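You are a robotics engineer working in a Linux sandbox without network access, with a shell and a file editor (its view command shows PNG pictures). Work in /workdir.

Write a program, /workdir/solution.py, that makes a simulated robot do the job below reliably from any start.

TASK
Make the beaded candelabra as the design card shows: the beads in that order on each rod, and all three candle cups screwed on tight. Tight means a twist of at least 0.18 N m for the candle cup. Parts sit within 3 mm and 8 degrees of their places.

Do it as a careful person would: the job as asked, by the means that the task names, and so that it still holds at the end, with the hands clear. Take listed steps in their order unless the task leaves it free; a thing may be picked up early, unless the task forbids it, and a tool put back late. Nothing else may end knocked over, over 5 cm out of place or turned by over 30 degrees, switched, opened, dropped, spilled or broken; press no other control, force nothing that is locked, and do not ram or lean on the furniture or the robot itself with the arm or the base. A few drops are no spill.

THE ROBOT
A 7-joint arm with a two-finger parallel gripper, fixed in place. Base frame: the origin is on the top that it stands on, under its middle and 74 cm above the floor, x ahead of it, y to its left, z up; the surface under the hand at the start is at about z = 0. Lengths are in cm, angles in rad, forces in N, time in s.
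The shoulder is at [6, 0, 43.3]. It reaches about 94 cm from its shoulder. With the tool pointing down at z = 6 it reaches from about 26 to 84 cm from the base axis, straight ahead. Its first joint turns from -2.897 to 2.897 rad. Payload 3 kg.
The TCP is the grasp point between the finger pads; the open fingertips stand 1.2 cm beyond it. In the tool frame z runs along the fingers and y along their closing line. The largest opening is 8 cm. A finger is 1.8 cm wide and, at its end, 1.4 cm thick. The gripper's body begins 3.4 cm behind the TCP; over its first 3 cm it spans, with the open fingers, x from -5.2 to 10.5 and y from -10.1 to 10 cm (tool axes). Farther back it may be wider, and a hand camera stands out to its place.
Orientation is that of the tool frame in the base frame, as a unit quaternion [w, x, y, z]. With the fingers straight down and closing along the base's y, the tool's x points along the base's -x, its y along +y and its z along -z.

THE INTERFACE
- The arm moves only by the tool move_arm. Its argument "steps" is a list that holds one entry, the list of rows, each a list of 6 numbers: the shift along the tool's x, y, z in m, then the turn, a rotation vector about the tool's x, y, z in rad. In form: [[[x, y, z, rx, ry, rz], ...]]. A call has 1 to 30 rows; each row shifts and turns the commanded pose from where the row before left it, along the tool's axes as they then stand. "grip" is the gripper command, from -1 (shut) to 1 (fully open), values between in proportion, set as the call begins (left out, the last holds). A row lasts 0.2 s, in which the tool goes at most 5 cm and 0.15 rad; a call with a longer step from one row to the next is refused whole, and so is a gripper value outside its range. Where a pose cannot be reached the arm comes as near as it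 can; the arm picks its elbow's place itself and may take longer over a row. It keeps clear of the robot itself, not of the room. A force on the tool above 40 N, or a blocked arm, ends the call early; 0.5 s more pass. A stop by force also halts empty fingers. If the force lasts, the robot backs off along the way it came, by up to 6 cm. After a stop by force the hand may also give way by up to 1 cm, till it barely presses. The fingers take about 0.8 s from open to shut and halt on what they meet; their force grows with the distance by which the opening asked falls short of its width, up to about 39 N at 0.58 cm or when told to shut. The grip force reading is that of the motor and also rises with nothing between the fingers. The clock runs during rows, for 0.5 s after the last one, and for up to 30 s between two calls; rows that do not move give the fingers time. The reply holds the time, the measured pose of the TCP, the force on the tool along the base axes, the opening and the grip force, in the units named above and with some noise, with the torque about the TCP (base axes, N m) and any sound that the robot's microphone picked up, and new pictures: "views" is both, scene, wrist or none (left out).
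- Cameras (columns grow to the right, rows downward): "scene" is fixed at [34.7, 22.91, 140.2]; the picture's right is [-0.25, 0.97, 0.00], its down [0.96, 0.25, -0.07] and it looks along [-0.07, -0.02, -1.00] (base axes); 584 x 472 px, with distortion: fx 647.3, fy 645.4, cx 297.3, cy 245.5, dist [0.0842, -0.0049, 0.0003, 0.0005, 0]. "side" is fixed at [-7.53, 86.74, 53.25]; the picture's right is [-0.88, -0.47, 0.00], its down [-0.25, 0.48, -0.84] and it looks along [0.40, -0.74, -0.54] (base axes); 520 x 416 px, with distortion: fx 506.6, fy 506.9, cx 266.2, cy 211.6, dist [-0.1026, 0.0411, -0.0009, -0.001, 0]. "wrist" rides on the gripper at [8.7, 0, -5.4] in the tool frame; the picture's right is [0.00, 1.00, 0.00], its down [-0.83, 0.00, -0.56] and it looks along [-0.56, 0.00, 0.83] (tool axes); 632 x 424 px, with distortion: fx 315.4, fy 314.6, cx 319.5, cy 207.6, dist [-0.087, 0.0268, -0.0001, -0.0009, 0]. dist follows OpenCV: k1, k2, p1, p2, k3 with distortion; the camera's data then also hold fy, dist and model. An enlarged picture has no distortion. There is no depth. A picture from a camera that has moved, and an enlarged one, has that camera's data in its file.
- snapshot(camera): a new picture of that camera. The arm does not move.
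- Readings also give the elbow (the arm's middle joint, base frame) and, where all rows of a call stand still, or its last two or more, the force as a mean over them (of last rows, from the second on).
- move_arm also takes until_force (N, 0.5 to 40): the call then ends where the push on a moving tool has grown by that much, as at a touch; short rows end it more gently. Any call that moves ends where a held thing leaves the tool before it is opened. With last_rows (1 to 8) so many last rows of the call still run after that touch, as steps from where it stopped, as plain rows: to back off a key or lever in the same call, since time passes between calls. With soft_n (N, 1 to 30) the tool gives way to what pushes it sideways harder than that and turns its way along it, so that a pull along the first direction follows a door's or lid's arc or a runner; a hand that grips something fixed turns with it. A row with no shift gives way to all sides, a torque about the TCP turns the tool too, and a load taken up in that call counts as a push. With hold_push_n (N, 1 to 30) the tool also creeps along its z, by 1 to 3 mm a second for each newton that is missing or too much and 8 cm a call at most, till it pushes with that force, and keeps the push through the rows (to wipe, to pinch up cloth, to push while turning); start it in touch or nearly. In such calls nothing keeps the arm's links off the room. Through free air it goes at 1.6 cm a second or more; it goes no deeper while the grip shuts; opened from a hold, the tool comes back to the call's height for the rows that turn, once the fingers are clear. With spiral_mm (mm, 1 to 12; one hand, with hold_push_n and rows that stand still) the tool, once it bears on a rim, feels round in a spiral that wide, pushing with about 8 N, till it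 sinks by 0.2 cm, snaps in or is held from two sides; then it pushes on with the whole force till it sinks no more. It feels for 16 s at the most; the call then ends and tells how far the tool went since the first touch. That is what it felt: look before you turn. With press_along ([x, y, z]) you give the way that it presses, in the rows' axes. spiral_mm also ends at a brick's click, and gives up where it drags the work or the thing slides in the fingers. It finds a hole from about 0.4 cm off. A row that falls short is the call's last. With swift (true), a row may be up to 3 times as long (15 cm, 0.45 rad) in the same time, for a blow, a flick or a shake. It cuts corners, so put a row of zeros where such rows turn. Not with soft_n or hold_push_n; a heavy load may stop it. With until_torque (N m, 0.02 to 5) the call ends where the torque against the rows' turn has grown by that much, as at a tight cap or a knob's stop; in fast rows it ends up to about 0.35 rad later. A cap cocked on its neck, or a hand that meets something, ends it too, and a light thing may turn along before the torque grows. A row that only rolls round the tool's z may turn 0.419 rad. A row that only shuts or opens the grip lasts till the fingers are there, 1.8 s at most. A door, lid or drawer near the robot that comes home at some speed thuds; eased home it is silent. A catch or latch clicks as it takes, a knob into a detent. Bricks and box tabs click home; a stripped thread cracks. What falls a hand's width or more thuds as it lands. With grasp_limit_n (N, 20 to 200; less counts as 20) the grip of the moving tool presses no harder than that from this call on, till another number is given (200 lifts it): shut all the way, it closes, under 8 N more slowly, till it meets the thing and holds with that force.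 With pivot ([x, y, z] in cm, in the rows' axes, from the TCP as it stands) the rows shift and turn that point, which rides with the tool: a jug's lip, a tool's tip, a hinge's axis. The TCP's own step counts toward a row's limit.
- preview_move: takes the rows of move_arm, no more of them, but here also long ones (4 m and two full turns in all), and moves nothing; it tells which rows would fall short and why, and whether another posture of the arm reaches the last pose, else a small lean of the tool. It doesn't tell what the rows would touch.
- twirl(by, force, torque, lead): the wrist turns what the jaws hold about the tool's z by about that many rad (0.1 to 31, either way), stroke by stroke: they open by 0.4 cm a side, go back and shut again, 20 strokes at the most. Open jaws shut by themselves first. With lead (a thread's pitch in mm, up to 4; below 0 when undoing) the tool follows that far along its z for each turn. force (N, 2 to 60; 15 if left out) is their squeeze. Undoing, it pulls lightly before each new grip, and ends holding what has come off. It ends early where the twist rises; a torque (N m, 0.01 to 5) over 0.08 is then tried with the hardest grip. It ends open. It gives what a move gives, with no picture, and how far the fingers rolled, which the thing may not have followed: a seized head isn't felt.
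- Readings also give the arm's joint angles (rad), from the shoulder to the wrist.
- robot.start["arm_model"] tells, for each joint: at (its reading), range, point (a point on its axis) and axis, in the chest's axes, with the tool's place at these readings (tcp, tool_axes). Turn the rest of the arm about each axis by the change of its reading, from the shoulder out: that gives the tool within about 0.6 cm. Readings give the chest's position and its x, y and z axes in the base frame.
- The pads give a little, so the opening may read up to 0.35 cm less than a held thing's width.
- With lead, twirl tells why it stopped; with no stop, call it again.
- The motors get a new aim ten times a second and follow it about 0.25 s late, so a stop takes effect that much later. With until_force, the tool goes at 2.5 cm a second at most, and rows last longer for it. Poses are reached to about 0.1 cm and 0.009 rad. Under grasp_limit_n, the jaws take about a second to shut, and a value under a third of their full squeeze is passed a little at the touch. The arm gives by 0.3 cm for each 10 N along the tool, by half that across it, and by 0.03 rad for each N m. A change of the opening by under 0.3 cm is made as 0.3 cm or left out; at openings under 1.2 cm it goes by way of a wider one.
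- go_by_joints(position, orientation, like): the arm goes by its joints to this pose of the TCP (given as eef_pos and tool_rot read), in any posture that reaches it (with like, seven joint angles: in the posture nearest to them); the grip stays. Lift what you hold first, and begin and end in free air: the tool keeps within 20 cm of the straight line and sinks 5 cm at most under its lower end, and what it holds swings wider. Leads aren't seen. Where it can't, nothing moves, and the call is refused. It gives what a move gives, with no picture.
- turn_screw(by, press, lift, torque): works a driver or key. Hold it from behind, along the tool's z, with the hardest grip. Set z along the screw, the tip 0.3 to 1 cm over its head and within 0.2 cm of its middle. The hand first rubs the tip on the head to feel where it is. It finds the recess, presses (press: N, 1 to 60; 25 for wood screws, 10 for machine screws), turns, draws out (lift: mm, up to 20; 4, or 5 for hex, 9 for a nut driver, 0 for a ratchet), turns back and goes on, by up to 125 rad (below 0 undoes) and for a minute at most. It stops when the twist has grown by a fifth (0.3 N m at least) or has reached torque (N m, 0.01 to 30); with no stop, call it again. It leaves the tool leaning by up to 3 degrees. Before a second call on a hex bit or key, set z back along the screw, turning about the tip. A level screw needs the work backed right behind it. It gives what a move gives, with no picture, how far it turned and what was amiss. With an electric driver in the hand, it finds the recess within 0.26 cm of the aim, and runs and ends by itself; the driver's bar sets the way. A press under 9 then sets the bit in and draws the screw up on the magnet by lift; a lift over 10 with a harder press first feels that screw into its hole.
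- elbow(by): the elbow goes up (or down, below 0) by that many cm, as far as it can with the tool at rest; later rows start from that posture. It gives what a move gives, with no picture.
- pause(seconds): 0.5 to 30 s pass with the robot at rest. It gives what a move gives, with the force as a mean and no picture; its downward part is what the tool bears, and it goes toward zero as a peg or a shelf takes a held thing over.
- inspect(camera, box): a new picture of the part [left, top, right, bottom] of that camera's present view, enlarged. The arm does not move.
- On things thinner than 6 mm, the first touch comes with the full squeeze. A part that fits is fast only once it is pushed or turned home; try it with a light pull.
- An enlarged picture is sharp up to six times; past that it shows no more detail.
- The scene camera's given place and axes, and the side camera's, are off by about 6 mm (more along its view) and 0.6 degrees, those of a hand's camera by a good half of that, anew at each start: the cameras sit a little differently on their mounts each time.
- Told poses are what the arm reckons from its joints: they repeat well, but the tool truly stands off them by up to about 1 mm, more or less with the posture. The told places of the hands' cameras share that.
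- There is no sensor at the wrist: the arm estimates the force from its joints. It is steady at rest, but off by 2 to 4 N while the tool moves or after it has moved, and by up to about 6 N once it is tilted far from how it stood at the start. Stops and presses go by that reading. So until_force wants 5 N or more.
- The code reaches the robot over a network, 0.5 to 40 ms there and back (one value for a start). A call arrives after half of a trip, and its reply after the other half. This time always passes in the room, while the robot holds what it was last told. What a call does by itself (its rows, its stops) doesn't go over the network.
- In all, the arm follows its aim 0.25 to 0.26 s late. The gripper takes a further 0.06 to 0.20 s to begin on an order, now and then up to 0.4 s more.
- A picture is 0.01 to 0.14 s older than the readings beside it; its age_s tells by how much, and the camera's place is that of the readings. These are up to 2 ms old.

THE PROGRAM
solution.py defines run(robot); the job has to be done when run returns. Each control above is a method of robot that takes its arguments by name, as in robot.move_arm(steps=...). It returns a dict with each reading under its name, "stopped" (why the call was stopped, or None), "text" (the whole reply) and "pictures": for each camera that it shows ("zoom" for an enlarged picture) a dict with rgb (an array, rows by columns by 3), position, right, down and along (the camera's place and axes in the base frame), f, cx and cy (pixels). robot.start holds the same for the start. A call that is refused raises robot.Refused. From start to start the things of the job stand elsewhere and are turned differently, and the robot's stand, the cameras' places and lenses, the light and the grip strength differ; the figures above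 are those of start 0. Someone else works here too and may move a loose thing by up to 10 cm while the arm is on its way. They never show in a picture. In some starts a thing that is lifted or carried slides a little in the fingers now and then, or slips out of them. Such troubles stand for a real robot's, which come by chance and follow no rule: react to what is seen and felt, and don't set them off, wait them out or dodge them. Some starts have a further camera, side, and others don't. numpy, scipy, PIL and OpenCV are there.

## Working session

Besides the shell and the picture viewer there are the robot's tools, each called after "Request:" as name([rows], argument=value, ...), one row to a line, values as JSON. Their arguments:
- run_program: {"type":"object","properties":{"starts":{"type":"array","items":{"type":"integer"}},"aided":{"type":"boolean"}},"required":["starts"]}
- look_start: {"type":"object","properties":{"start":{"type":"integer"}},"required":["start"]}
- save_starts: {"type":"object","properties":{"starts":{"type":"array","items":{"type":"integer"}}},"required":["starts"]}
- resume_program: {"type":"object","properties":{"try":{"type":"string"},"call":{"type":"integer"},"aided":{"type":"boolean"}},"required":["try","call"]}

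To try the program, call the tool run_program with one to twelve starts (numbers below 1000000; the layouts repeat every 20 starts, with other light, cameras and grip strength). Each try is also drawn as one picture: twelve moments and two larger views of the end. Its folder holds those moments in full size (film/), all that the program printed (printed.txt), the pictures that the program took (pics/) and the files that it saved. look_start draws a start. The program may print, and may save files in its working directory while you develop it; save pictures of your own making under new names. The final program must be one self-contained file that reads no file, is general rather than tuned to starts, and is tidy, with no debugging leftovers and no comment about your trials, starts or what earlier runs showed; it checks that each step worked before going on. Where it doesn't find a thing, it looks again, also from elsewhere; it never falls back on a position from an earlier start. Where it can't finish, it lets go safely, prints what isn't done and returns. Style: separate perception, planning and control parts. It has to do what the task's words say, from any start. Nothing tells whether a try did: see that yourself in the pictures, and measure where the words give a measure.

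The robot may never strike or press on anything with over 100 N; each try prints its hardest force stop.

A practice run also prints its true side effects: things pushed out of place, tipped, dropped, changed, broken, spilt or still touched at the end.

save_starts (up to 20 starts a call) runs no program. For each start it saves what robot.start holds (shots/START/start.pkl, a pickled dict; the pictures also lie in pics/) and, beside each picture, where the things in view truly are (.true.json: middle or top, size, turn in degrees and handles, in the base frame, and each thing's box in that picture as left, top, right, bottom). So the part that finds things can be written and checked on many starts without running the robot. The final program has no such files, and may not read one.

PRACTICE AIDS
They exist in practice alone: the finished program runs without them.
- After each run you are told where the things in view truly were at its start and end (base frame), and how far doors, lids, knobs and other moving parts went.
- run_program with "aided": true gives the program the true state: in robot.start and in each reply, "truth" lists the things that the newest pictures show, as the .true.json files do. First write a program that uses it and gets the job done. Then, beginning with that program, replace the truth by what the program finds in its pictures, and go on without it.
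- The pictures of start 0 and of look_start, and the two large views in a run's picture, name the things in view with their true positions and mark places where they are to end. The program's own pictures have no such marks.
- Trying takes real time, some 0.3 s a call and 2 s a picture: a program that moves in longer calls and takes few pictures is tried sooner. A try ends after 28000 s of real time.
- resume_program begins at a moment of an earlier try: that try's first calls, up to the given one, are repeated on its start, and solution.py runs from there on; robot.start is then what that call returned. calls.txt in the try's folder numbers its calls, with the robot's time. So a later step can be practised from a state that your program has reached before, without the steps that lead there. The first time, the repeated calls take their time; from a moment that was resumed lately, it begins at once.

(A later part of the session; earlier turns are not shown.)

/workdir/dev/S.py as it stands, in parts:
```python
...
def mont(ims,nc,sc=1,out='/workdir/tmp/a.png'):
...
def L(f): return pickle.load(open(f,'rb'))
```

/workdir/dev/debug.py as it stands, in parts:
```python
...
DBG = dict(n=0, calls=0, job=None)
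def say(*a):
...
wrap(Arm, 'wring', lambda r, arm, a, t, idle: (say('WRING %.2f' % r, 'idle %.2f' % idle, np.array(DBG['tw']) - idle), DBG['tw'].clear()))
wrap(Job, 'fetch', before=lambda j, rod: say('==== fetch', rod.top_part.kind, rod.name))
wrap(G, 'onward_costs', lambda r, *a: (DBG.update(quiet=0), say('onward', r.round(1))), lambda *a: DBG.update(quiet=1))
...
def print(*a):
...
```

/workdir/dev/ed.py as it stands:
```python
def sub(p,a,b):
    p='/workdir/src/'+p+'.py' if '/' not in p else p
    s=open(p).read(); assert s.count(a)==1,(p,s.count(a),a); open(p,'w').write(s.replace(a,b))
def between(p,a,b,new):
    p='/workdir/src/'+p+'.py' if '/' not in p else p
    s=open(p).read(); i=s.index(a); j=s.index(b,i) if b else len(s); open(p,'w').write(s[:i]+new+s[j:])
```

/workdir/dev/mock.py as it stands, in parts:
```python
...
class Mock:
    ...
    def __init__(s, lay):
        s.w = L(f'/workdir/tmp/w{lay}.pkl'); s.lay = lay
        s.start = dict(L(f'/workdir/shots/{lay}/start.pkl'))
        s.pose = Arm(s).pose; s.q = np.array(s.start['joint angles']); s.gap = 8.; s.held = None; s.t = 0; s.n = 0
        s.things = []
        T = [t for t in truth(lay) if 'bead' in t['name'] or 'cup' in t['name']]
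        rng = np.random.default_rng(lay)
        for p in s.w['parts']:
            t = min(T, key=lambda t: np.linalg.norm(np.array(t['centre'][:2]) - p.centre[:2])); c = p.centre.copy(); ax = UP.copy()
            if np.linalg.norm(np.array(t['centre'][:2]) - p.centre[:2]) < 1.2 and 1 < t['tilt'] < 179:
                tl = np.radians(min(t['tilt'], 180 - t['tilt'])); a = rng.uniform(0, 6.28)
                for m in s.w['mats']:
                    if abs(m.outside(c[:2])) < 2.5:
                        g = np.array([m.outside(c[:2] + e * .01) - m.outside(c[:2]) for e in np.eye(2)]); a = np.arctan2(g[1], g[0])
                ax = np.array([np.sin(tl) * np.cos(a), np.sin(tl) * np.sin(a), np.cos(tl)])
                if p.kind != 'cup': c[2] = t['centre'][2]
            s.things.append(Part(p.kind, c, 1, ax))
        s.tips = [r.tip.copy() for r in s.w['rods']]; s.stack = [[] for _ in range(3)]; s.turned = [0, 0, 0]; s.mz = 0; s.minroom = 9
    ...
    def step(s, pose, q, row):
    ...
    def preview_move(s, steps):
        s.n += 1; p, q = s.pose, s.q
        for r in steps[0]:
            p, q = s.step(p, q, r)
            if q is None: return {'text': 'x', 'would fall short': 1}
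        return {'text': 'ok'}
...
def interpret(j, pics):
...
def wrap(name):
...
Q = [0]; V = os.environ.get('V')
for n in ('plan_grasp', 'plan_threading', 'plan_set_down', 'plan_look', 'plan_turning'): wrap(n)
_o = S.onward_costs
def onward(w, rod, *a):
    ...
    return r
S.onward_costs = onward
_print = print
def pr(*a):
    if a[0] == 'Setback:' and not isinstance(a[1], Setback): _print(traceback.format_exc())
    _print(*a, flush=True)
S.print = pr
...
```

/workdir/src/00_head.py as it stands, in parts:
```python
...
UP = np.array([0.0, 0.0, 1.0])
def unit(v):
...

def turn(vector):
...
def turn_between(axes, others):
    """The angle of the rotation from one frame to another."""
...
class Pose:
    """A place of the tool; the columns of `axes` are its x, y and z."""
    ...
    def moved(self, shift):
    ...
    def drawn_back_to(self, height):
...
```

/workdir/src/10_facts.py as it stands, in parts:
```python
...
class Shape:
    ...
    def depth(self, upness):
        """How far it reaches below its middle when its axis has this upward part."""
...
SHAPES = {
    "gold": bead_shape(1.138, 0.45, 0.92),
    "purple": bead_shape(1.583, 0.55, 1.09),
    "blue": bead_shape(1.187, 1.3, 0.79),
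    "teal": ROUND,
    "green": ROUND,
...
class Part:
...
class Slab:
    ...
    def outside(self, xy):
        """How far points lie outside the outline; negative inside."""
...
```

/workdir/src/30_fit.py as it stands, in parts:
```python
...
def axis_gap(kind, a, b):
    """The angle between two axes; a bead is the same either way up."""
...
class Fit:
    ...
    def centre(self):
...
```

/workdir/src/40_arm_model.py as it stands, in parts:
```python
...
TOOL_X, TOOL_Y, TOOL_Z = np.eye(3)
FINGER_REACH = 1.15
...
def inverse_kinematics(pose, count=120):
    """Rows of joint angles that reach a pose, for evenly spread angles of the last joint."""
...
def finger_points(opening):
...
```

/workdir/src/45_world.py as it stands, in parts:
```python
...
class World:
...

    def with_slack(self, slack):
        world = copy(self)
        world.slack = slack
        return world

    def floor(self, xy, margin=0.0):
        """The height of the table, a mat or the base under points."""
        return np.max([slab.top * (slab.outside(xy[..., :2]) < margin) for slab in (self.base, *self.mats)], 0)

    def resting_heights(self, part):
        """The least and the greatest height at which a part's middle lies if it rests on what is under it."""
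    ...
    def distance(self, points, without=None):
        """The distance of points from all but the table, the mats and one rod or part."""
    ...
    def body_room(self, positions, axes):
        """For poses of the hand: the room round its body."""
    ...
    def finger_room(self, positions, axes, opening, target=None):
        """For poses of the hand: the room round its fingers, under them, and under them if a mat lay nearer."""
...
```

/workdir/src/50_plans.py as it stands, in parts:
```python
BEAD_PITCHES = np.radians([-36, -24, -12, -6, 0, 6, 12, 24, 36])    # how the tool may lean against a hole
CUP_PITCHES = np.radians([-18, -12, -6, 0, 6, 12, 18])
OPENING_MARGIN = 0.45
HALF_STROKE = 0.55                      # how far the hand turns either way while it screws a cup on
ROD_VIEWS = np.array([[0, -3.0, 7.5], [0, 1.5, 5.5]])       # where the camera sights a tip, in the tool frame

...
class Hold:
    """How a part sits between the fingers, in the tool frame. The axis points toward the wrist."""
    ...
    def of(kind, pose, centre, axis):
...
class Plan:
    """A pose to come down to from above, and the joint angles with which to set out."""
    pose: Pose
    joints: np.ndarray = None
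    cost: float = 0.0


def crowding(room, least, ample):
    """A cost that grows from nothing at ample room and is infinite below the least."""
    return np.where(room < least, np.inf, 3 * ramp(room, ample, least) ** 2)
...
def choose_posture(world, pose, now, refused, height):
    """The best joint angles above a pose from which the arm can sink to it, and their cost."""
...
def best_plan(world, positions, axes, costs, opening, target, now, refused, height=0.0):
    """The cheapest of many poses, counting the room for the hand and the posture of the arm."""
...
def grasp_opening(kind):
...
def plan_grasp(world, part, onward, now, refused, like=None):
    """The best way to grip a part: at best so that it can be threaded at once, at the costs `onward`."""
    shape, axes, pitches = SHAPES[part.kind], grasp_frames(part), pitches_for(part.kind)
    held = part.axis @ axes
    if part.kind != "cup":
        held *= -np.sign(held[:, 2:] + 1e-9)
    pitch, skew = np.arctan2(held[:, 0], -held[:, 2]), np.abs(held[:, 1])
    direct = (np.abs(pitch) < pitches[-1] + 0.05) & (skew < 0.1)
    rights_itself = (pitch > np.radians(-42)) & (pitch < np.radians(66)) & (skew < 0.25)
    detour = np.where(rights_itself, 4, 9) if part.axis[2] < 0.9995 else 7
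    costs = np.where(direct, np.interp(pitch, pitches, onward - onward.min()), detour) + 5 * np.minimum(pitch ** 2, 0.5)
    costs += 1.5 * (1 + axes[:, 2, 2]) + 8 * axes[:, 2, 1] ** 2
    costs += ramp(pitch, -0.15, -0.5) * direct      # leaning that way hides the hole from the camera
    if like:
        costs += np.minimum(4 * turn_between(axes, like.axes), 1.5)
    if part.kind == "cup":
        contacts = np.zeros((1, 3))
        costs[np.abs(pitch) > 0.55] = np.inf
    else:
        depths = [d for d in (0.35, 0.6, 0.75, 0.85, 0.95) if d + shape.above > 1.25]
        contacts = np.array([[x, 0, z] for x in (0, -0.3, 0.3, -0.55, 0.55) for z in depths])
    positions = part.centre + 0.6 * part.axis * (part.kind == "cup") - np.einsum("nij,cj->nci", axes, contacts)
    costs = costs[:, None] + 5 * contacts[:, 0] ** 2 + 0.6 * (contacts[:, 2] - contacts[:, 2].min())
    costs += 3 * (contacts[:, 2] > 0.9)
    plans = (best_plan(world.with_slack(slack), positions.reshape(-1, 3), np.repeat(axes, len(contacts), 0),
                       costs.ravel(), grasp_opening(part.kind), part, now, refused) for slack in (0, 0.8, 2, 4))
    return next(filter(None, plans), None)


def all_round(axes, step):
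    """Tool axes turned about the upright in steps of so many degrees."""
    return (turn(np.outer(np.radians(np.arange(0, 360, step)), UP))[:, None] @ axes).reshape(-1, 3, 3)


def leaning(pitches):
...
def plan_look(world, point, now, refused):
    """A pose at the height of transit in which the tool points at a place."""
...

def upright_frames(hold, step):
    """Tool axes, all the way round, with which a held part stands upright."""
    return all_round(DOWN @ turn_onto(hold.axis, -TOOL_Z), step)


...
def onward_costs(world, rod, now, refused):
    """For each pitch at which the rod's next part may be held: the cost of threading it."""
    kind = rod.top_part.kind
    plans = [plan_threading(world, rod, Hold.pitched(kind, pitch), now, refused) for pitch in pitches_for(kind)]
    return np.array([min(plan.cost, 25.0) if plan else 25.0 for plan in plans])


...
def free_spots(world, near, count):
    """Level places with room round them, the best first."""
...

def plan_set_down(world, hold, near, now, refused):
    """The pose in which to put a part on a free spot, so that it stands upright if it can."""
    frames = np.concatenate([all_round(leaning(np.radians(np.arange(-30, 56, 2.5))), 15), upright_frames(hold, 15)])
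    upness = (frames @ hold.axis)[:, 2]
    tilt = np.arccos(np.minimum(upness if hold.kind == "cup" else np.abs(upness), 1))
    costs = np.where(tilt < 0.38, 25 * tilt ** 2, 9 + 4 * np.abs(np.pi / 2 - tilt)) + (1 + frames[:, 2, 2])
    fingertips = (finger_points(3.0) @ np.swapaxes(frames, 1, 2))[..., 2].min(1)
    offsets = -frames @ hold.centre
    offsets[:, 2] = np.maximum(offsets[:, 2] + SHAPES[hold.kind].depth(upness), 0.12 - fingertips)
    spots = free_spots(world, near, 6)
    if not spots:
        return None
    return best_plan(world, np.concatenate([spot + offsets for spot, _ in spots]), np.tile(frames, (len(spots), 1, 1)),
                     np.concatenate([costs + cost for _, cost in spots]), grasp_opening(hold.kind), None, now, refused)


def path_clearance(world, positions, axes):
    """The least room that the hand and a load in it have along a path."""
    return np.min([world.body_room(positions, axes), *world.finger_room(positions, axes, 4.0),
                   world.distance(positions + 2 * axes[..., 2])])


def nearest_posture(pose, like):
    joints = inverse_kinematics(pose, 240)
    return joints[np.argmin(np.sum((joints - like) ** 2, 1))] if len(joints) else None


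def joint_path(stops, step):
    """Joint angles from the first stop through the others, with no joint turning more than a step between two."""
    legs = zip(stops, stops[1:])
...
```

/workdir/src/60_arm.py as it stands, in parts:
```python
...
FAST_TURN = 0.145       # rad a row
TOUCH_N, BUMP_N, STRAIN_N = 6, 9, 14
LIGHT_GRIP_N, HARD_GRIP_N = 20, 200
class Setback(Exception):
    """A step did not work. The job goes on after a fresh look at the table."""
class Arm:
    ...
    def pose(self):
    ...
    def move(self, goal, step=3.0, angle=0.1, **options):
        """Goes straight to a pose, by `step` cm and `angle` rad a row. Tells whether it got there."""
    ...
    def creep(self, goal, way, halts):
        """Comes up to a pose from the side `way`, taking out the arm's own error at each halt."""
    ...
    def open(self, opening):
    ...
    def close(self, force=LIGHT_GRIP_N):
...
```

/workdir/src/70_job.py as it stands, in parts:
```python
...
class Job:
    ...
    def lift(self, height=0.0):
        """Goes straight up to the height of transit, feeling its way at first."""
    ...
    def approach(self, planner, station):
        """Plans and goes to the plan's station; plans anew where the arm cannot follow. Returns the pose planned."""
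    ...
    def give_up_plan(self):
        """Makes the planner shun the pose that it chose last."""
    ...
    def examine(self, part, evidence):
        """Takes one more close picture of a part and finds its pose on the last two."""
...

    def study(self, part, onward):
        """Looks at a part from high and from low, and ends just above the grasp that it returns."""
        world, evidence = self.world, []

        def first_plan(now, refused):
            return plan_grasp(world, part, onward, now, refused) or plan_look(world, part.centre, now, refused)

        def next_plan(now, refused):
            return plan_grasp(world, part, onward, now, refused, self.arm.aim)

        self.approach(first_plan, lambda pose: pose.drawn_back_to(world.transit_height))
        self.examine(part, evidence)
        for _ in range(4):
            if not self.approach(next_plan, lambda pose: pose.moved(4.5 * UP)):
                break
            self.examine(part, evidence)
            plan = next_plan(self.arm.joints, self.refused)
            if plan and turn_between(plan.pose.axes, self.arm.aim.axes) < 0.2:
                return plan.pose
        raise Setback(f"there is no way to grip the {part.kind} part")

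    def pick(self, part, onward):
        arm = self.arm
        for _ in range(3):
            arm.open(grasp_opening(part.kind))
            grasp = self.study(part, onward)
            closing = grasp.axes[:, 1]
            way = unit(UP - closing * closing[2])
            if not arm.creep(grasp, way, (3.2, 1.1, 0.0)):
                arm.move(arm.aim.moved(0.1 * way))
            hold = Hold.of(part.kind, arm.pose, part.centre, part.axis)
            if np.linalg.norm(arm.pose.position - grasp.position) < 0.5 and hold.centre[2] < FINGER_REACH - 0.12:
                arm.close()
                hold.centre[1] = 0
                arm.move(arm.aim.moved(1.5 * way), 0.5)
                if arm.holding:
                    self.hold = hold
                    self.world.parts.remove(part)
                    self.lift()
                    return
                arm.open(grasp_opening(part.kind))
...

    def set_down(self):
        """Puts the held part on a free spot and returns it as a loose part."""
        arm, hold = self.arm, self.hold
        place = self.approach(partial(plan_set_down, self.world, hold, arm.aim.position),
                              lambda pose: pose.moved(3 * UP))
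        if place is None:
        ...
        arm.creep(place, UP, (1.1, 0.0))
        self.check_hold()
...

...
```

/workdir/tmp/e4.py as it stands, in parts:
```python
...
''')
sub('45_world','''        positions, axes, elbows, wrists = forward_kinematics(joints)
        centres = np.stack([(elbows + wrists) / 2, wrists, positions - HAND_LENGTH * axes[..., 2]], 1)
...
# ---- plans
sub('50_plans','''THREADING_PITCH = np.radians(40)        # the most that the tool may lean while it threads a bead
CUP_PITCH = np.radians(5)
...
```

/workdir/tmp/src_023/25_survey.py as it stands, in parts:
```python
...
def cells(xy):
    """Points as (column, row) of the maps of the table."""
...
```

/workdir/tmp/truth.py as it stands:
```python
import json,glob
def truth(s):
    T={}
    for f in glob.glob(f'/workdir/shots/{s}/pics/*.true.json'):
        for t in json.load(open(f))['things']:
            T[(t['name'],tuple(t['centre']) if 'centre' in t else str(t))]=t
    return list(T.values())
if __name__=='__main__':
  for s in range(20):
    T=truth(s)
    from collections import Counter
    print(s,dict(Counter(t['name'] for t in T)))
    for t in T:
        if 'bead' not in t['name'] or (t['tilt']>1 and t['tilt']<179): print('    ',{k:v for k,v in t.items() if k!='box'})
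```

View /workdir/tmp/a.png

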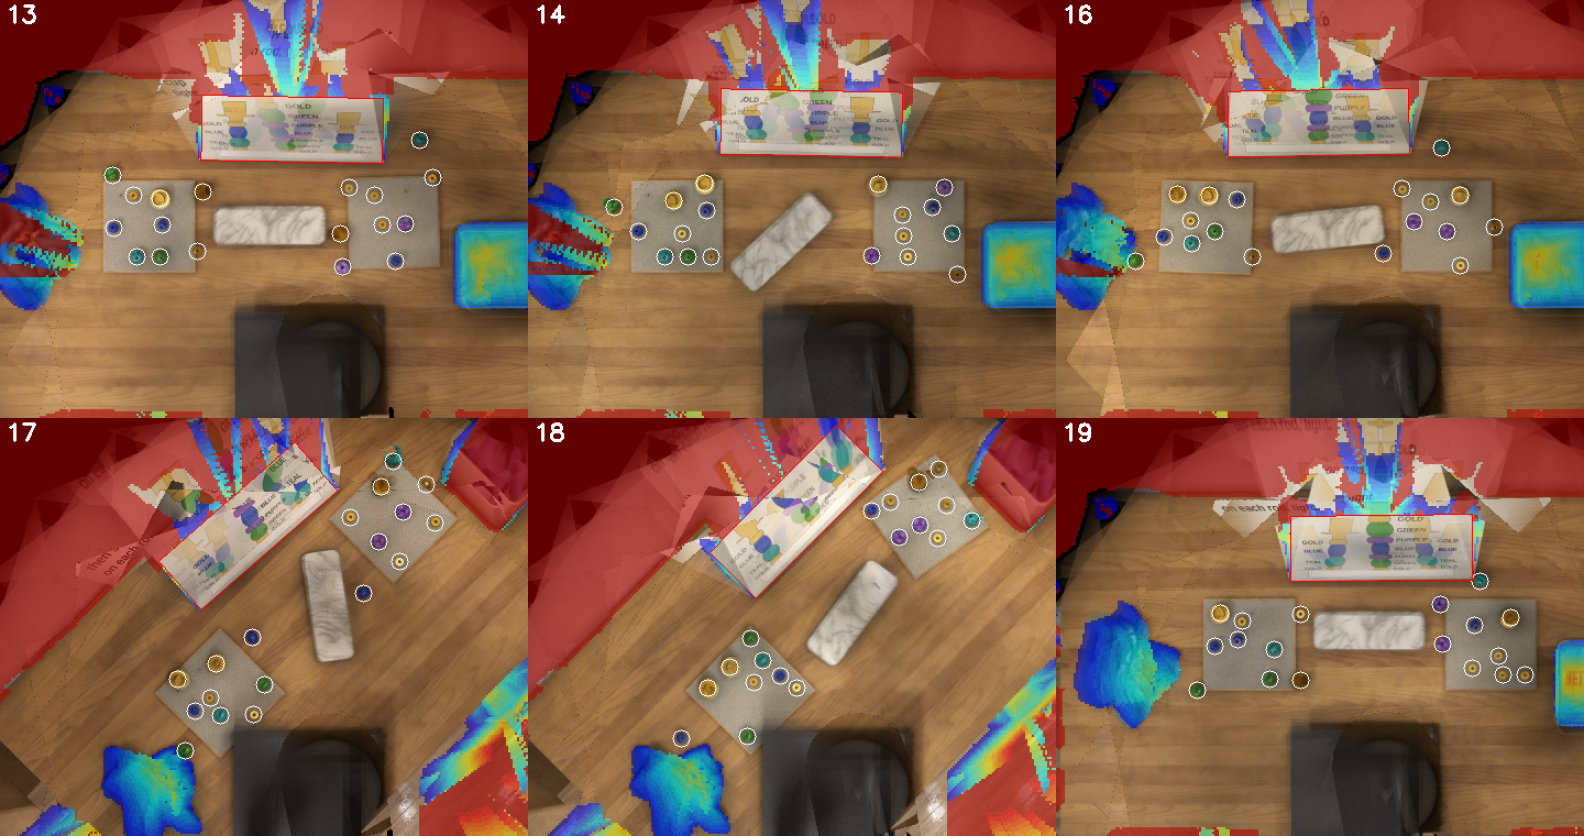

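```bash
cd /workdir && python3 - <<'E'
import sys; sys.path.insert(0,'dev')
from ed import *
sub('45_world','''    def with_slack(self, slack):
        world = copy(self)
        world.slack = slack
        return world
''','''    def with_slack(self, slack):
        world = copy(self)
        world.slack = slack
        return world

    def without(self, part):
        world = copy(self)
        world.parts = [other for other in self.parts if other is not part]
        return world
''')
sub('50_plans','''    detour = np.where(rights_itself, 4, 9) if part.axis[2] < 0.9995 else 7
    costs = np.where(direct, np.interp(pitch, pitches, onward - onward.min()), detour) + 5 * np.minimum(pitch ** 2, 0.5)
    costs += 1.5''','''    detour = np.where(rights_itself, 4, 9) if part.axis[2] < 0.9995 else 7
    costs = np.where(direct, np.interp(pitch, pitches, onward - onward.min()), detour) + 5 * np.minimum(pitch ** 2, 0.5)
    costs += 6 * (skew > 0.7)
    costs += 1.5''')
sub('50_plans','''def all_round(axes, step):''','''def grasp_cost(world, part, now):
    """How awkward it would be to grip a bead that lay so."""
    plan = plan_grasp(world, part, np.zeros(len(BEAD_PITCHES)), now, [])
    return min(plan.cost, HOPELESS) if plan else HOPELESS


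def headings(count):
    """Level unit vectors, evenly all the way round."""
    return turn(np.outer(np.arange(count) * 2 * np.pi / count, UP)) @ TOOL_X


def all_round(axes, step):''')
sub('50_plans','min(plan.cost, 25.0) if plan else 25.0','min(plan.cost, HOPELESS) if plan else HOPELESS')
sub('50_plans','OPENING_MARGIN = 0.45\n','OPENING_MARGIN = 0.45\nHOPELESS = 25.0                         # the cost of a step for which there is no plan\n')
sub('50_plans','''def upright_frames(hold, step):''','''def slide_goals(world, part, now):
    """The shifts along which a bead is free to slide, each with the cost of gripping it at their end."""
    shape, level = SHAPES[part.kind], world.floor(part.centre, -0.3)
    room = min(world.distance(part.centre[None])[0], shape.widest + 0.3)
    for shift in np.concatenate([length * headings(16) for length in (3.0, 6.0)]):
        track = part.centre + np.linspace(0, 1, 7)[1:, None] * shift
        end = Part(part.kind, np.append(track[-1, :2], world.floor(track[-1]) + shape.below))
        if world.distance(track).min() >= room and np.all(world.floor(track, 0.9) <= np.maximum(
                level, world.floor(track[0], 0.9) * (np.arange(6) == 0))) \\
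                and world.floor(track[-1], 1.0) == world.floor(track[-1], -1.0):
            yield shift, grasp_cost(world, end, now) + 0.2 * np.linalg.norm(shift)


def plan_slide(world, part, goals, now, refused):
    """The pose in which the shut fingers bear on a bead, with the shift that takes it to a better place."""
    axes = all_round(leaning(np.radians([0, 10, -10, 20, -20, 30, -30])), 10)
    edge = np.outer(-0.9 * np.sign(axes[:, 2, 0].round(2)), TOOL_X) + FINGER_REACH * TOOL_Z
    positions = part.centre + SHAPES[part.kind].depth(part.axis[2]) * UP - np.einsum("nij,nj->ni", axes, edge)
    plans = []
    for shift, cost in sorted(goals, key=lambda goal: goal[1])[:8]:
        costs = cost + 15 * (1 + axes[:, 2, 2]) + crowding(world.body_room(positions + shift, axes), 0.3, 2.2) \\
            + crowding(world.finger_room(positions + shift, axes, 0.0)[0], 0.08, 0.9)
        plan = best_plan(world, positions, axes, costs, 0.0, None, now, refused)
        if plan and len(inverse_kinematics(plan.pose.moved(shift))):
            plans.append(replace(plan, shift=shift))
    return min(plans, key=lambda plan: plan.cost, default=None)


def upright_frames(hold, step):''')
sub('50_plans','''    cost: float = 0.0


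def crowding''','''    cost: float = 0.0
    shift: np.ndarray = None        # for a slide: how far the hand goes on from there


def crowding''')
between('50_plans','def plan_set_down','def path_clearance','''def plan_set_down(world, hold, near, now, refused):
    """The pose in which to put a part on a free spot: upright or else lying so that the next grip can right it."""
    frames = np.concatenate([all_round(leaning(np.radians(np.arange(-30, 56, 2.5))), 15), upright_frames(hold, 15)])
    shape, axes = SHAPES[hold.kind], frames @ hold.axis
    tilt = axis_gap(hold.kind, axes, UP)
    fingertips = (finger_points(3.0) @ np.swapaxes(frames, 1, 2))[..., 2].min(1)
    offsets = -frames @ hold.centre
    offsets[:, 2] = np.maximum(offsets[:, 2] + shape.depth(axes[:, 2]), 0.12 - fingertips)
    spots = free_spots(world, near, 6)

    def cheapest(costs_at):
        return best_plan(world, np.concatenate([spot + offsets for spot, _ in spots]),
                         np.tile(frames, (len(spots), 1, 1)),
                         np.concatenate([costs_at(spot) + cost + 1 + frames[:, 2, 2] for spot, cost in spots]),
                         grasp_opening(hold.kind), None, now, refused)

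    def standing(_):
        return np.where(tilt < 0.38, 25 * tilt ** 2, np.inf)

    def lying(spot):
        ways = headings(12)[:6]
        regrip = np.array([grasp_cost(world, Part(hold.kind, spot + shape.widest * UP, axis=way), now)
                           if hold.kind == "blue" else 0.0 for way in ways])
        return regrip[np.argmax(np.abs(axes @ ways.T), 1)] + 4 * np.abs(np.pi / 2 - tilt)

    return cheapest(standing) or cheapest(lying) if spots else None


''')
between('70_job','    def study(self','    def set_down(self','''    def study(self, part, onward):
        """Looks at a part from high and from low, and ends just above the grasp that it returns, if any."""
        world, evidence = self.world, []

        def first_plan(now, refused):
            return plan_grasp(world, part, onward, now, refused) or plan_look(world, part.centre, now, refused)

        def next_plan(now, refused):
            return plan_grasp(world, part, onward, now, refused, self.arm.aim)

        self.arm.open(grasp_opening(part.kind))
        self.approach(first_plan, lambda pose: pose.drawn_back_to(world.transit_height))
        self.examine(part, evidence)
        for _ in range(4):
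            if not self.approach(next_plan, lambda pose: pose.moved(4.5 * UP)):
                break
            self.examine(part, evidence)
            plan = next_plan(self.arm.joints, self.refused)
            if plan and turn_between(plan.pose.axes, self.arm.aim.axes) < 0.2:
                return plan.pose
        return None

    def grip(self, part, grasp):
        """Sinks to a grasp and shuts the fingers. Tells whether they came up with the part."""
        arm, closing = self.arm, grasp.axes[:, 1]
        way = unit(UP - closing * closing[2])
        if not arm.creep(grasp, way, (3.2, 1.1, 0.0)):
            arm.move(arm.aim.moved(0.1 * way))
        hold = Hold.of(part.kind, arm.pose, part.centre, part.axis)
        if np.linalg.norm(arm.pose.position - grasp.position) < 0.5 and hold.centre[2] < FINGER_REACH - 0.12:
            arm.close()
            hold.centre[1] = 0
            arm.move(arm.aim.moved(1.5 * way), 0.5)
            if arm.holding:
                self.hold = hold
                self.world.parts.remove(part)
                self.lift()
                return True
            arm.open(grasp_opening(part.kind))
        self.give_up_plan()
        arm.move(arm.aim.moved(4 * way))
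        return False

    def slide(self, part):
        """Draws a bead under the fingertips to where it is easier to grip."""
        arm, world = self.arm, self.world.without(part)
        goals = list(slide_goals(world, part, arm.joints))
        arm.open(0)
        for slack in (0, 0.8, 2):
            touch = self.approach(partial(plan_slide, world.with_slack(slack), part, goals),
                                  lambda pose: pose.moved(3 * UP))
            if touch:
                arm.creep(touch, UP, (1.1, 0.0))
                start = arm.pose.position
                arm.move(arm.aim.moved(self.plan.shift), 0.25, hold_push_n=SLIDE_N,
                         press_along=(-UP @ touch.axes).tolist())
                place = part.centre + arm.pose.position - start
                part.centre, part.axis = np.append(place[:2], world.floor(place) + SHAPES[part.kind].below), UP
                arm.move(arm.aim.moved(UP), 0.5)
                self.lift()
                return

    def pick(self, part, onward):
        for attempt in range(4):
            grasp = self.study(part, onward)
            if grasp and self.grip(part, grasp):
                return
            if part.kind != "cup" and (attempt in (1, 2) or grasp is None):
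                self.slide(part)
        raise Setback(f"the fingers do not get hold of the {part.kind} part")

''')
sub('60_arm','TOUCH_N, BUMP_N, STRAIN_N = 6, 9, 14','TOUCH_N, SLIDE_N, BUMP_N, STRAIN_N = 6, 7, 9, 14')
sub('/workdir/dev/debug.py',"'plan_look', 'plan_turning')","'plan_look', 'plan_turning', 'plan_slide')")
sub('/workdir/dev/debug.py',"wrap(Job, 'fetch', before","""wrap(G, 'grasp_cost', lambda r, *a: DBG.update(quiet=0), lambda *a: DBG.update(quiet=1))
wrap(Job, 'slide', lambda r, j, p: say('SLID', DBG.pop('from'), '->', p.centre), lambda j, p: DBG.update({'from': p.centre.copy()}))
wrap(Job, 'fetch', before""")
m='/workdir/dev/mock.py'
sub(m,"t = min(T, key=","t = min(T + [dict(centre=[999, 0, 0])], key=")
sub(m,"'plan_look', 'plan_turning')","'plan_look', 'plan_turning', 'plan_slide')")
sub(m,"        for r in steps[0]:\n            p, q = s.step(s.pose, s.q, r); s.t += .2","""        if 'hold_push_n' in k:
            t = min(s.things, key=lambda t: np.linalg.norm(t.centre - s.pose.position)); d = s.pose.axes @ np.sum(steps[0], 0)[:3] * 100
            t.centre = t.centre + d; t.axis = UP; t.centre[2] = JOB.world.floor(t.centre) + SHAPES[t.kind].below; print('   slid', t.kind, d, t.centre)
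        for r in steps[0]:
            p, q = s.step(s.pose, s.q, r); s.t += .2""")
sub(m,"S.onward_costs = onward","""S.onward_costs = onward
_g = S.grasp_cost
def gc(*a):
    Q[0] = 1; r = _g(*a); Q[0] = 0; return r
S.grasp_cost = gc""")
E
cat > dev/mall.sh <<'E'
cd /workdir/dev; export OMP_NUM_THREADS=1 OPENBLAS_NUM_THREADS=1
rm -f ../tmp/m_*.txt; echo "$@" | tr ' ' '\n' | xargs -P2 -I{} sh -c 'timeout 280 python3 mock.py {} > ../tmp/m_{}.txt 2>&1'
for l in "$@"; do cat ../tmp/m_$l.txt; done | cut -c1-170 | awk '/===/{delete seen} !/plan_grasp/ || !(seen[substr($0,1,28)]++)'
E
bash dev/mall.sh 2 13 1 8 0 17 18 19
```

```text
=== layout 2
   plan_grasp [  1.6 -42.4   1.8] yaw 135 pitch -25 roll 0 cost 12.3 [-2.2  0.3  0.6  2.4 -0.6  0.9 -3.5] 2.0s
   plan_threading NONE
   put down, tilt 5
   plan_grasp NONE
   plan_slide NONE
   plan_slide NONE
   plan_slide NONE
   plan_slide NONE
   plan_slide NONE
   plan_slide NONE
   plan_slide NONE
   plan_slide NONE
   plan_slide NONE
   plan_slide NONE
   plan_slide NONE
   plan_slide NONE
Setback: the fingers do not get hold of the gold part
   UNREACHABLE [  4.948 -22.699  30.   ]
   plan_slide NONE
   plan_slide NONE
   plan_slide NONE
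   plan_slide NONE
   plan_slide NONE
   plan_slide NONE
   plan_slide NONE
   plan_slide NONE
   plan_slide NONE
   plan_slide NONE
   plan_slide NONE
   plan_slide NONE
Setback: the fingers do not get hold of the gold part
=== layout 13
   plan_grasp NONE
   slid purple [1.148 2.772 0.   ] [25.398 -0.228  0.55 ]
13 left [] calls 1212 sim 1365 cpu 47 [26. 26. 26.]
=== layout 1
   plan_grasp [33.7 -2.6  2.1] yaw 5 pitch -20 roll -10 cost 17.8 [-2.3  0.1  2.   2.9 -2.3  0.2  1.8] 0.4s
   put down, tilt 15
   plan_grasp NONE
   plan_grasp [22.6 -9.2  1.9] yaw 164 pitch 0 roll -12 cost 9.7 [-0.8  0.1 -0.1  2.8 -2.6 -0.4 -1.1] 0.2s
   plan_grasp [22.5 -9.   1.8] yaw 168 pitch -0 roll -9 cost 9.7 [-0.5  0.1 -0.3  2.8 -2.7 -0.4 -1.1] 0.2s
1 left [] calls 1226 sim 1369 cpu 16 [26. 26. 26.]
=== layout 8
   plan_grasp [35.8 28.4  2. ] yaw 45 pitch -5 roll 5 cost 13.8 [ 0.5  0.1  0.3  2.7  0.3  0.2 -0.3] 0.2s
   plan_grasp [35.8 28.4  1.9] yaw 45 pitch -5 roll 5 cost 13.4 [ 0.5  0.1  0.3  2.7  0.3  0.2 -0.3] 0.2s
   plan_set_down [ 52.  -13.    2.7] yaw 15 pitch 0 roll 0 cost 8.2 [-0.3  0.3  0.   2.5 -0.   0.4 -0.5] 5.7s
   put down, tilt 90
   plan_grasp [ 51.5 -13.1   2.7] yaw -165 pitch 55 roll 0 cost 8.6 [-0.4  0.3 -0.   2.6  2.3  0.7  0.3] 0.0s
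8 left [] calls 1216 sim 1353 cpu 22 [26. 26. 26.]
=== layout 0
   plan_grasp [32.  -1.   1.5] yaw 97 pitch 0 roll -0 cost 15.2 [ 0.8  0.3 -1.   2.7 -2.6 -0.4  0.7] 0.2s
   plan_set_down [ 39.7 -11.1   2.4] yaw 15 pitch 5 roll 0 cost 10.2 [-0.   0.  -0.3  2.8 -0.1  0.4 -0.5] 6.9s
   put down, tilt 90
   plan_grasp [ 39.6 -11.    2.8] yaw 15 pitch -25 roll -5 cost 11.4 [ 0.2  0.1 -0.4  2.7  2.2  0.2 -2.6] 0.1s
   put down, tilt 18
   plan_grasp [ 22.2 -21.8   1.5] yaw 10 pitch 25 roll 0 cost 11.5 [-0.3 -0.1 -0.5  2.9 -0.7  0.7 -0.4] 1.7s
   plan_grasp [ 21.7 -21.7   1.7] yaw 0 pitch 0 roll 0 cost 8.3 [-0.1  0.3 -1.   2.6 -2.5 -0.4  1.5] 1.7s
0 left [] calls 1279 sim 1455 cpu 32 [26. 26. 26.]
=== layout 17
   plan_grasp NONE
   plan_slide NONE
   plan_slide NONE
   plan_slide NONE
   plan_slide NONE
   plan_slide NONE
   plan_slide NONE
   plan_slide NONE
   plan_slide NONE
   plan_slide NONE
   plan_slide NONE
   plan_slide NONE
   plan_slide NONE
Setback: the fingers do not get hold of the gold part
   UNREACHABLE [21.369 14.003 27.367]
   plan_grasp [ 69.9 -22.1   1.5] yaw -45 pitch -20 roll 0 cost 11.6 [-0.1  0.6 -0.2  1.9 -0.1  0.3  0.6] 0.9s
   plan_grasp [ 69.4 -21.7   2.3] yaw -50 pitch -25 roll 0 cost 10.5 [ 0.   0.7 -0.4  2.  -0.2  0.2  0.8] 0.5s
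   plan_grasp [ 69.2 -21.4   2.1] yaw -45 pitch 20 roll 0 cost 14.6 [-0.4  0.9 -0.   1.4  0.2  1.2  0.3] 1.8s
   plan_slide NONE
   plan_slide [ 69.3 -22.2   2.7] yaw -120 pitch -20 roll 0 cost 17.8 [ 0.3  0.9 -0.7  1.6  0.3  0.9  1.7] 0.1s
   slid gold [6. 0. 0.] [ 75.75 -22.     0.45]
   plan_grasp [ 75.6 -21.6   1.4] yaw -100 pitch -10 roll 0 cost 8.1 [-0.1  0.9 -0.2  1.4  0.   0.9  1.5] 0.5s
   plan_grasp [ 75.8 -21.8   1.4] yaw -100 pitch -10 roll 0 cost 8.6 [-0.1  0.9 -0.2  1.4  0.   0.9  1.5] 0.4s
   plan_slide NONE
   plan_slide NONE
   plan_slide NONE
   plan_slide NONE
   plan_slide NONE
   plan_slide NONE
   plan_slide NONE
   plan_slide NONE
   plan_slide NONE
   plan_slide NONE
   plan_slide NONE
   plan_slide NONE
Setback: the fingers do not get hold of the gold part
   UNREACHABLE [21.369 14.003 27.367]
   plan_slide NONE
   plan_slide NONE
   plan_slide NONE
   plan_slide NONE
   plan_slide NONE
   plan_slide NONE
   plan_slide NONE
   plan_slide NONE
   plan_slide NONE
   plan_slide NONE
   plan_slide NONE
   plan_slide NONE
Setback: the fingers do not get hold of the gold part
   UNREACHABLE [21.369 14.003 27.367]
   plan_slide NONE
   plan_slide NONE
   plan_slide NONE
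   plan_slide NONE
   plan_slide NONE
   plan_slide NONE
   plan_slide NONE
   plan_slide NONE
   plan_slide NONE
   plan_slide NONE
   plan_slide NONE
   plan_slide NONE
Setback: the fingers do not get hold of the gold part
   UNREACHABLE [21.369 14.003 27.367]
17 left ['the cup of the first outer rod is not on', 'the middle rod lacks the beads gold', 'the cup of the middle rod is not on', 'the cup of the second outer rod is not
=== layout 18
   plan_grasp [12.5 25.8  2.8] yaw -90 pitch -20 roll 0 cost 10.1 [ 1.3 -0.1  0.1  2.9 -0.1  0.7 -3.3] 1.1s
18 left [] calls 1188 sim 1327 cpu 18 [26. 26. 26.]
=== layout 19
   plan_grasp [40.3 19.2  1.5] yaw 100 pitch 30 roll 0 cost 10.7 [ 0.7  0.2 -0.   2.5 -0.7  0.8 -0.5] 0.4s
   plan_grasp [ 42.4 -12.6   1.6] yaw -125 pitch 40 roll 0 cost 17.4 [-0.   0.2 -0.5  2.7  1.3  0.8  0.5] 0.8s
   plan_grasp [ 42.4 -12.5   1.9] yaw -119 pitch 20 roll 7 cost 8.2 [-0.2  0.1 -0.1  2.7  1.2  0.3  0.6] 0.6s
19 left [] calls 1197 sim 1339 cpu 17 [26. 26. 26.]
```

```bash
cd /workdir/dev; cat > t13.py <<'E'
from mock import *
import mock
for lay,xy in ((2,[0,-24]),(17,[21,15]),(17,[69,-22])):
  M=mock.M=Mock(lay); j=mock.JOB=Job(M); w=j.world=interpret(j,None)
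  p=min(w.parts,key=lambda p:np.linalg.norm(p.centre[:2]-xy)); print(p,[m.outside(p.centre[:2]) for m in w.mats], w.distance(p.centre[None]+np.arange(0,14,2)[:,None]*UP,p))
  w.parts=[q for q in w.parts if q.kind=='cup']
  for r in w.rods: r.beads=min(len(r.design),6)
  t=time.time(); G=list(slide_goals(w,p,M.q)); print(time.time()-t,[(s[:2].round(1).tolist(),round(c,1)) for s,c in G])
  print(S.plan_slide(w,p,G,M.q,[]))
  for pitch in (-20,-10,0,10,20):
    axes=all_round(leaning(np.radians([pitch])),15)
    pos=p.centre+.45*UP-axes@[0,0,1.15]
    br=w.body_room(pos,axes)
    print(pitch,' body',br.round(1))
    print('   ik  ',np.array([min(choose_posture(w,Pose(a,b),M.q,[],0)[1],99) for a,b in zip(pos,axes)]).round(0))
E
python3 t13.py; cd ..; python3 - <<'E'
import sys; sys.path.insert(0,'dev')
from S import *
w=L(f'tmp/w17.pkl'); im=w['ortho'][:,:,::-1].copy(); c=w['clutter']; ims=[]
for lo,hi in (([5,0],[40,35]),([52,-40],[87,-5])):
  a,b=cells(np.array(lo)).astype(int),cells(np.array(hi)).astype(int)
  im[(c>0)&(cv2.erode((c>0).astype(np.uint8),np.ones((3,3)))==0)]=(0,0,255)
  ims.append(cv2.resize(im[a[1]:b[1],a[0]:b[0]][::-1,::-1],None,fx=4,fy=4))
mont(ims,2)
E
```

```text
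Part(kind='gold', centre=array([  0.  , -24.5 ,   0.45]), score=1.0, axis=array([0., 0., 1.])) [np.float64(1.2621731645063576), np.float64(52.93047087030147)] [4. 4. 4. 4. 4. 4. 4.]
22.682262182235718 [([2.1, 2.1], np.float64(6.9)), ([1.1, 2.8], np.float64(9.7)), ([0.0, 3.0], np.float64(12.8)), ([-1.1, 2.8], np.float64(7.3)), ([-2.1, 2.1], np.float64(3.1)), ([-2.8, 1.1], np.float64(9.1)), ([-3.0, 0.0], np.float64(9.2)), ([-2.8, -1.1], np.float64(7.5)), ([-2.1, -2.1], np.float64(12.2)), ([4.2, 4.2], np.float64(11.6)), ([2.3, 5.5], np.float64(7.7)), ([0.0, 6.0], np.float64(9.3)), ([-2.3, 5.5], np.float64(7.3)), ([-4.2, 4.2], np.float64(7.4)), ([-5.5, 2.3], np.float64(5.0))]
   plan_slide NONE
None
-20  body [-6.7 -5.1 -6.7 -9.  -9.  -6.1 -5.4 -6.5 -6.1 -5.  -4.8 -4.2 -2.1 -0.5 -0.9 -0.6 -2.3 -3.3 -3.4 -3.3 -4.7 -5.  -5.6 -6.5]
   ik   [99. 99. 99. 99. 99. 99. 99. 99. 99.  6.  3.  2.  2.  2.  4. 99.  9. 99.  4.  5.  6.  4.  4. 99.]
-10  body [-5.6 -3.6 -6.6 -7.8 -7.8 -6.  -4.  -5.4 -5.8 -4.9 -5.2 -4.7 -2.9 -0.9 -0.2  0.4 -1.3 -1.8 -2.1 -3.7 -5.2 -5.  -5.4 -5.8]
   ik   [99. 99. 99. 99. 99. 99. 99. 99. 99.  5.  4.  3.  2.  2.  2.  2.  2.  3.  4.  4.  4.  4.  4. 99.]
0  body [-3.9 -3.3 -6.  -6.4 -6.4 -5.5 -3.  -4.4 -5.2 -4.9 -5.2 -5.1 -3.9 -2.  -0.3 -0.5 -0.2 -0.8 -2.8 -4.4 -5.2 -4.9 -5.2 -5.1]
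   ik   [99 99 99 99 99 99 99 99 99 99 99 99 99 99 99 99 99 99 99 99 99 99 99 99]
10  body [-2.9 -3.  -5.2 -5.2 -5.3 -4.5 -2.4 -3.7 -5.2 -5.  -5.4 -5.8 -5.6 -4.6 -3.  -2.7 -2.7 -2.5 -3.4 -5.4 -5.8 -4.9 -5.2 -4.7]
   ik   [ 5.  4.  4.  3.  3.  3.  3.  4.  4.  4.  4. 99. 99. 99. 99. 99. 99. 99. 99. 99. 99.  5.  5.  4.]
20  body [-2.1 -2.5 -3.9 -3.8 -3.9 -3.3 -2.3 -2.9 -4.7 -5.  -5.6 -6.5 -6.7 -6.1 -5.  -4.4 -4.  -4.  -4.9 -6.5 -6.1 -5.  -4.8 -4.2]
   ik   [ 3.  3.  5. 99.  5. 99.  4.  5.  6.  4.  5. 99. 99. 99. 99. 99. 99. 99. 99. 99. 99.  5.  4.  2.]
Part(kind='green', centre=array([24.25, 14.75,  2.05]), score=1.0, axis=array([0., 0., 1.])) [np.float64(36.800142740988406), np.float64(-1.9545171459208355)] [4. 4. 4. 4. 4. 4. 4.]
6.213342666625977 [([2.1, 2.1], np.float64(2.4)), ([1.1, 2.8], np.float64(2.4)), ([0.0, 3.0], np.float64(2.4)), ([-1.1, 2.8], np.float64(2.4)), ([-2.1, 2.1], np.float64(2.5)), ([-2.8, 1.1], np.float64(2.7)), ([-3.0, 0.0], np.float64(2.9)), ([-2.8, -1.1], np.float64(2.8)), ([-2.1, -2.1], np.float64(2.6)), ([2.1, -2.1], np.float64(2.6)), ([6.0, 0.0], np.float64(2.9)), ([4.2, 4.2], np.float64(2.8)), ([2.3, 5.5], np.float64(3.1)), ([0.0, 6.0], np.float64(2.9)), ([-2.3, 5.5], np.float64(3.1)), ([-4.2, 4.2], np.float64(4.9)), ([-5.5, 2.3], np.float64(5.6)), ([-4.2, -4.2], np.float64(8.8)), ([-0.0, -6.0], np.float64(3.4)), ([2.3, -5.5], np.float64(3.1)), ([4.2, -4.2], np.float64(3.0)), ([5.5, -2.3], np.float64(2.9))]
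Plan(pose=Pose(position=array([24.895, 14.985,  4.589]), axes=array([[ 0.925,  0.342,  0.163],
       [ 0.337, -0.94 ,  0.059],
       [ 0.174,  0.   , -0.985]])), joints=array([ 1.333,  0.024, -0.365,  2.842,  2.537, -0.163,  1.211]), cost=np.float64(4.134806974019611), shift=array([2.121, 2.121, 0.   ]))
-20  body [-4.3 -4.3 -3.4 -2.1 -2.3 -2.  -0.9 -1.  -0.3  1.   2.7  1.7  1.3  1.5  2.9  0.5 -0.7 -1.  -0.9 -2.  -2.3 -1.8 -2.2 -4.3]
   ik   [99. 99. 99.  7.  6. 99. 99.  2.  1.  2.  2.  4.  2.  1.  1.  1.  1.  2.  5.  2.  2.  1.  2.  4.]
-10  body [-3.1 -3.2 -2.3 -1.  -1.6 -1.6 -0.9 -1.2 -0.8  0.4  2.1  2.1  2.   2.5  2.1  0.4 -0.8 -1.2 -0.9 -1.6 -1.6 -1.  -2.3 -3.2]
   ik   [2. 2. 2. 4. 2. 2. 1. 1. 1. 1. 2. 2. 2. 2. 2. 2. 2. 2. 2. 2. 2. 1. 1. 2.]
0  body [-2.1 -2.1 -1.6 -0.2 -1.2 -1.4 -0.9 -1.4 -1.2 -0.2  1.4  2.7  2.7  3.4  1.4 -0.2 -1.2 -1.4 -0.9 -1.4 -1.2 -0.2 -1.6 -2.1]
   ik   [2. 2. 2. 2. 2. 2. 2. 2. 2. 2. 2. 2. 2. 2. 2. 2. 2. 2. 2. 2. 2. 2. 2. 2.]
10  body [-0.2 -0.2 -0.2  0.4 -0.8 -1.2 -0.9 -1.6 -1.6 -1.   0.4  2.2  2.6  2.2  0.4 -1.  -1.6 -1.6 -0.9 -1.2 -0.8  0.4 -0.2 -0.2]
   ik   [2. 2. 3. 2. 2. 2. 2. 2. 2. 2. 2. 3. 3. 2. 2. 3. 2. 2. 2. 2. 2. 2. 2. 2.]
20  body [ 1.3  1.5  1.6  1.  -0.3 -1.  -0.9 -2.  -2.3 -1.8 -0.5  0.6  0.9  0.8 -0.5 -1.8 -2.3 -2.  -0.9 -1.  -0.3  1.   1.6  1.5]
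   ik   [ 1.  1.  1.  1.  1.  1. 99.  3.  2.  2.  2.  4. 99. 99.  6.  7. 99. 99. 99.  2.  2.  2.  2.  4.]
Part(kind='gold', centre=array([ 69.75, -22.  ,   0.45]), score=1.0, axis=array([0., 0., 1.])) [np.float64(0.3673038812507077), np.float64(56.20697525215907)] [3.398 3.398 3.398 3.398 3.398 3.542 4.   ]
5.3025429248809814 [([3.0, 0.0], np.float64(10.8)), ([2.1, -2.1], np.float64(12.2)), ([2.8, -1.1], np.float64(9.0)), ([6.0, 0.0], np.float64(9.4)), ([5.5, 2.3], np.float64(3.6)), ([5.5, -2.3], np.float64(13.4))]
   plan_slide NONE
None
-20  body [-5.4 -5.6 -6.2 -6.6 -4.2 -5.8 -8.4 -8.6 -6.8 -6.7 -6.5 -6.3 -6.1 -5.4 -4.2 -1.8  0.  -0.7 -1.2 -1.2  0.2 -0.2 -1.2 -3.5]
   ik   [ 1.  2. 99. 99. 99. 99. 99. 99. 99. 99. 99. 99.  4.  4.  4.  4.  2.  2.  1.  1.  1.  1.  1.  1.]
-10  body [-6.  -5.7 -5.9 -5.1 -2.8 -5.2 -7.7 -7.7 -6.  -4.  -5.8 -6.  -6.  -5.7 -5.4 -3.  -0.9 -0.8 -0.8 -0.5 -0.7 -0.8 -2.1 -4.4]
   ik   [ 3. 99. 99. 99. 99. 99. 99. 99. 99. 99. 99. 99.  5.  4.  5.  3.  2.  2.  1.  1.  1.  1.  2.  2.]
0  body [-5.4 -5.4 -6.2 -3.7 -1.9 -4.5 -6.5 -6.3 -4.9 -1.9 -3.2 -5.1 -5.4 -5.4 -6.2 -3.7 -1.8 -1.5 -1.8 -1.5 -1.8 -1.2 -3.  -5.1]
   ik   [99 99 99 99 99 99 99 99 99 99 99 99 99 99 99 99 99 99 99 99 99 99 99 99]
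10  body [-6.  -5.7 -5.4 -3.  -1.6 -3.9 -5.1 -5.3 -3.9 -1.4 -2.1 -4.4 -6.  -5.7 -5.9 -5.8 -4.  -3.  -3.2 -3.4 -3.1 -2.4 -4.9 -6. ]
   ik   [ 4.  2.  2.  2.  1.  1.  1.  1.  1.  1.  2.  2.  4. 99. 99. 99. 99. 99. 99. 99. 99. 99. 99. 99.]
20  body [-6.1 -5.4 -4.2 -1.8 -1.2 -3.1 -3.9 -4.2 -3.  -1.1 -1.2 -3.5 -5.4 -5.6 -6.2 -6.6 -6.7 -5.5 -5.8 -5.6 -4.9 -4.2 -6.5 -6.3]
   ik   [ 3.  2.  1.  1.  1.  1.  1.  1.  1.  1.  1.  1.  2.  3. 99. 99. 99. 99. 99. 99. 99. 99. 99. 99.]
```

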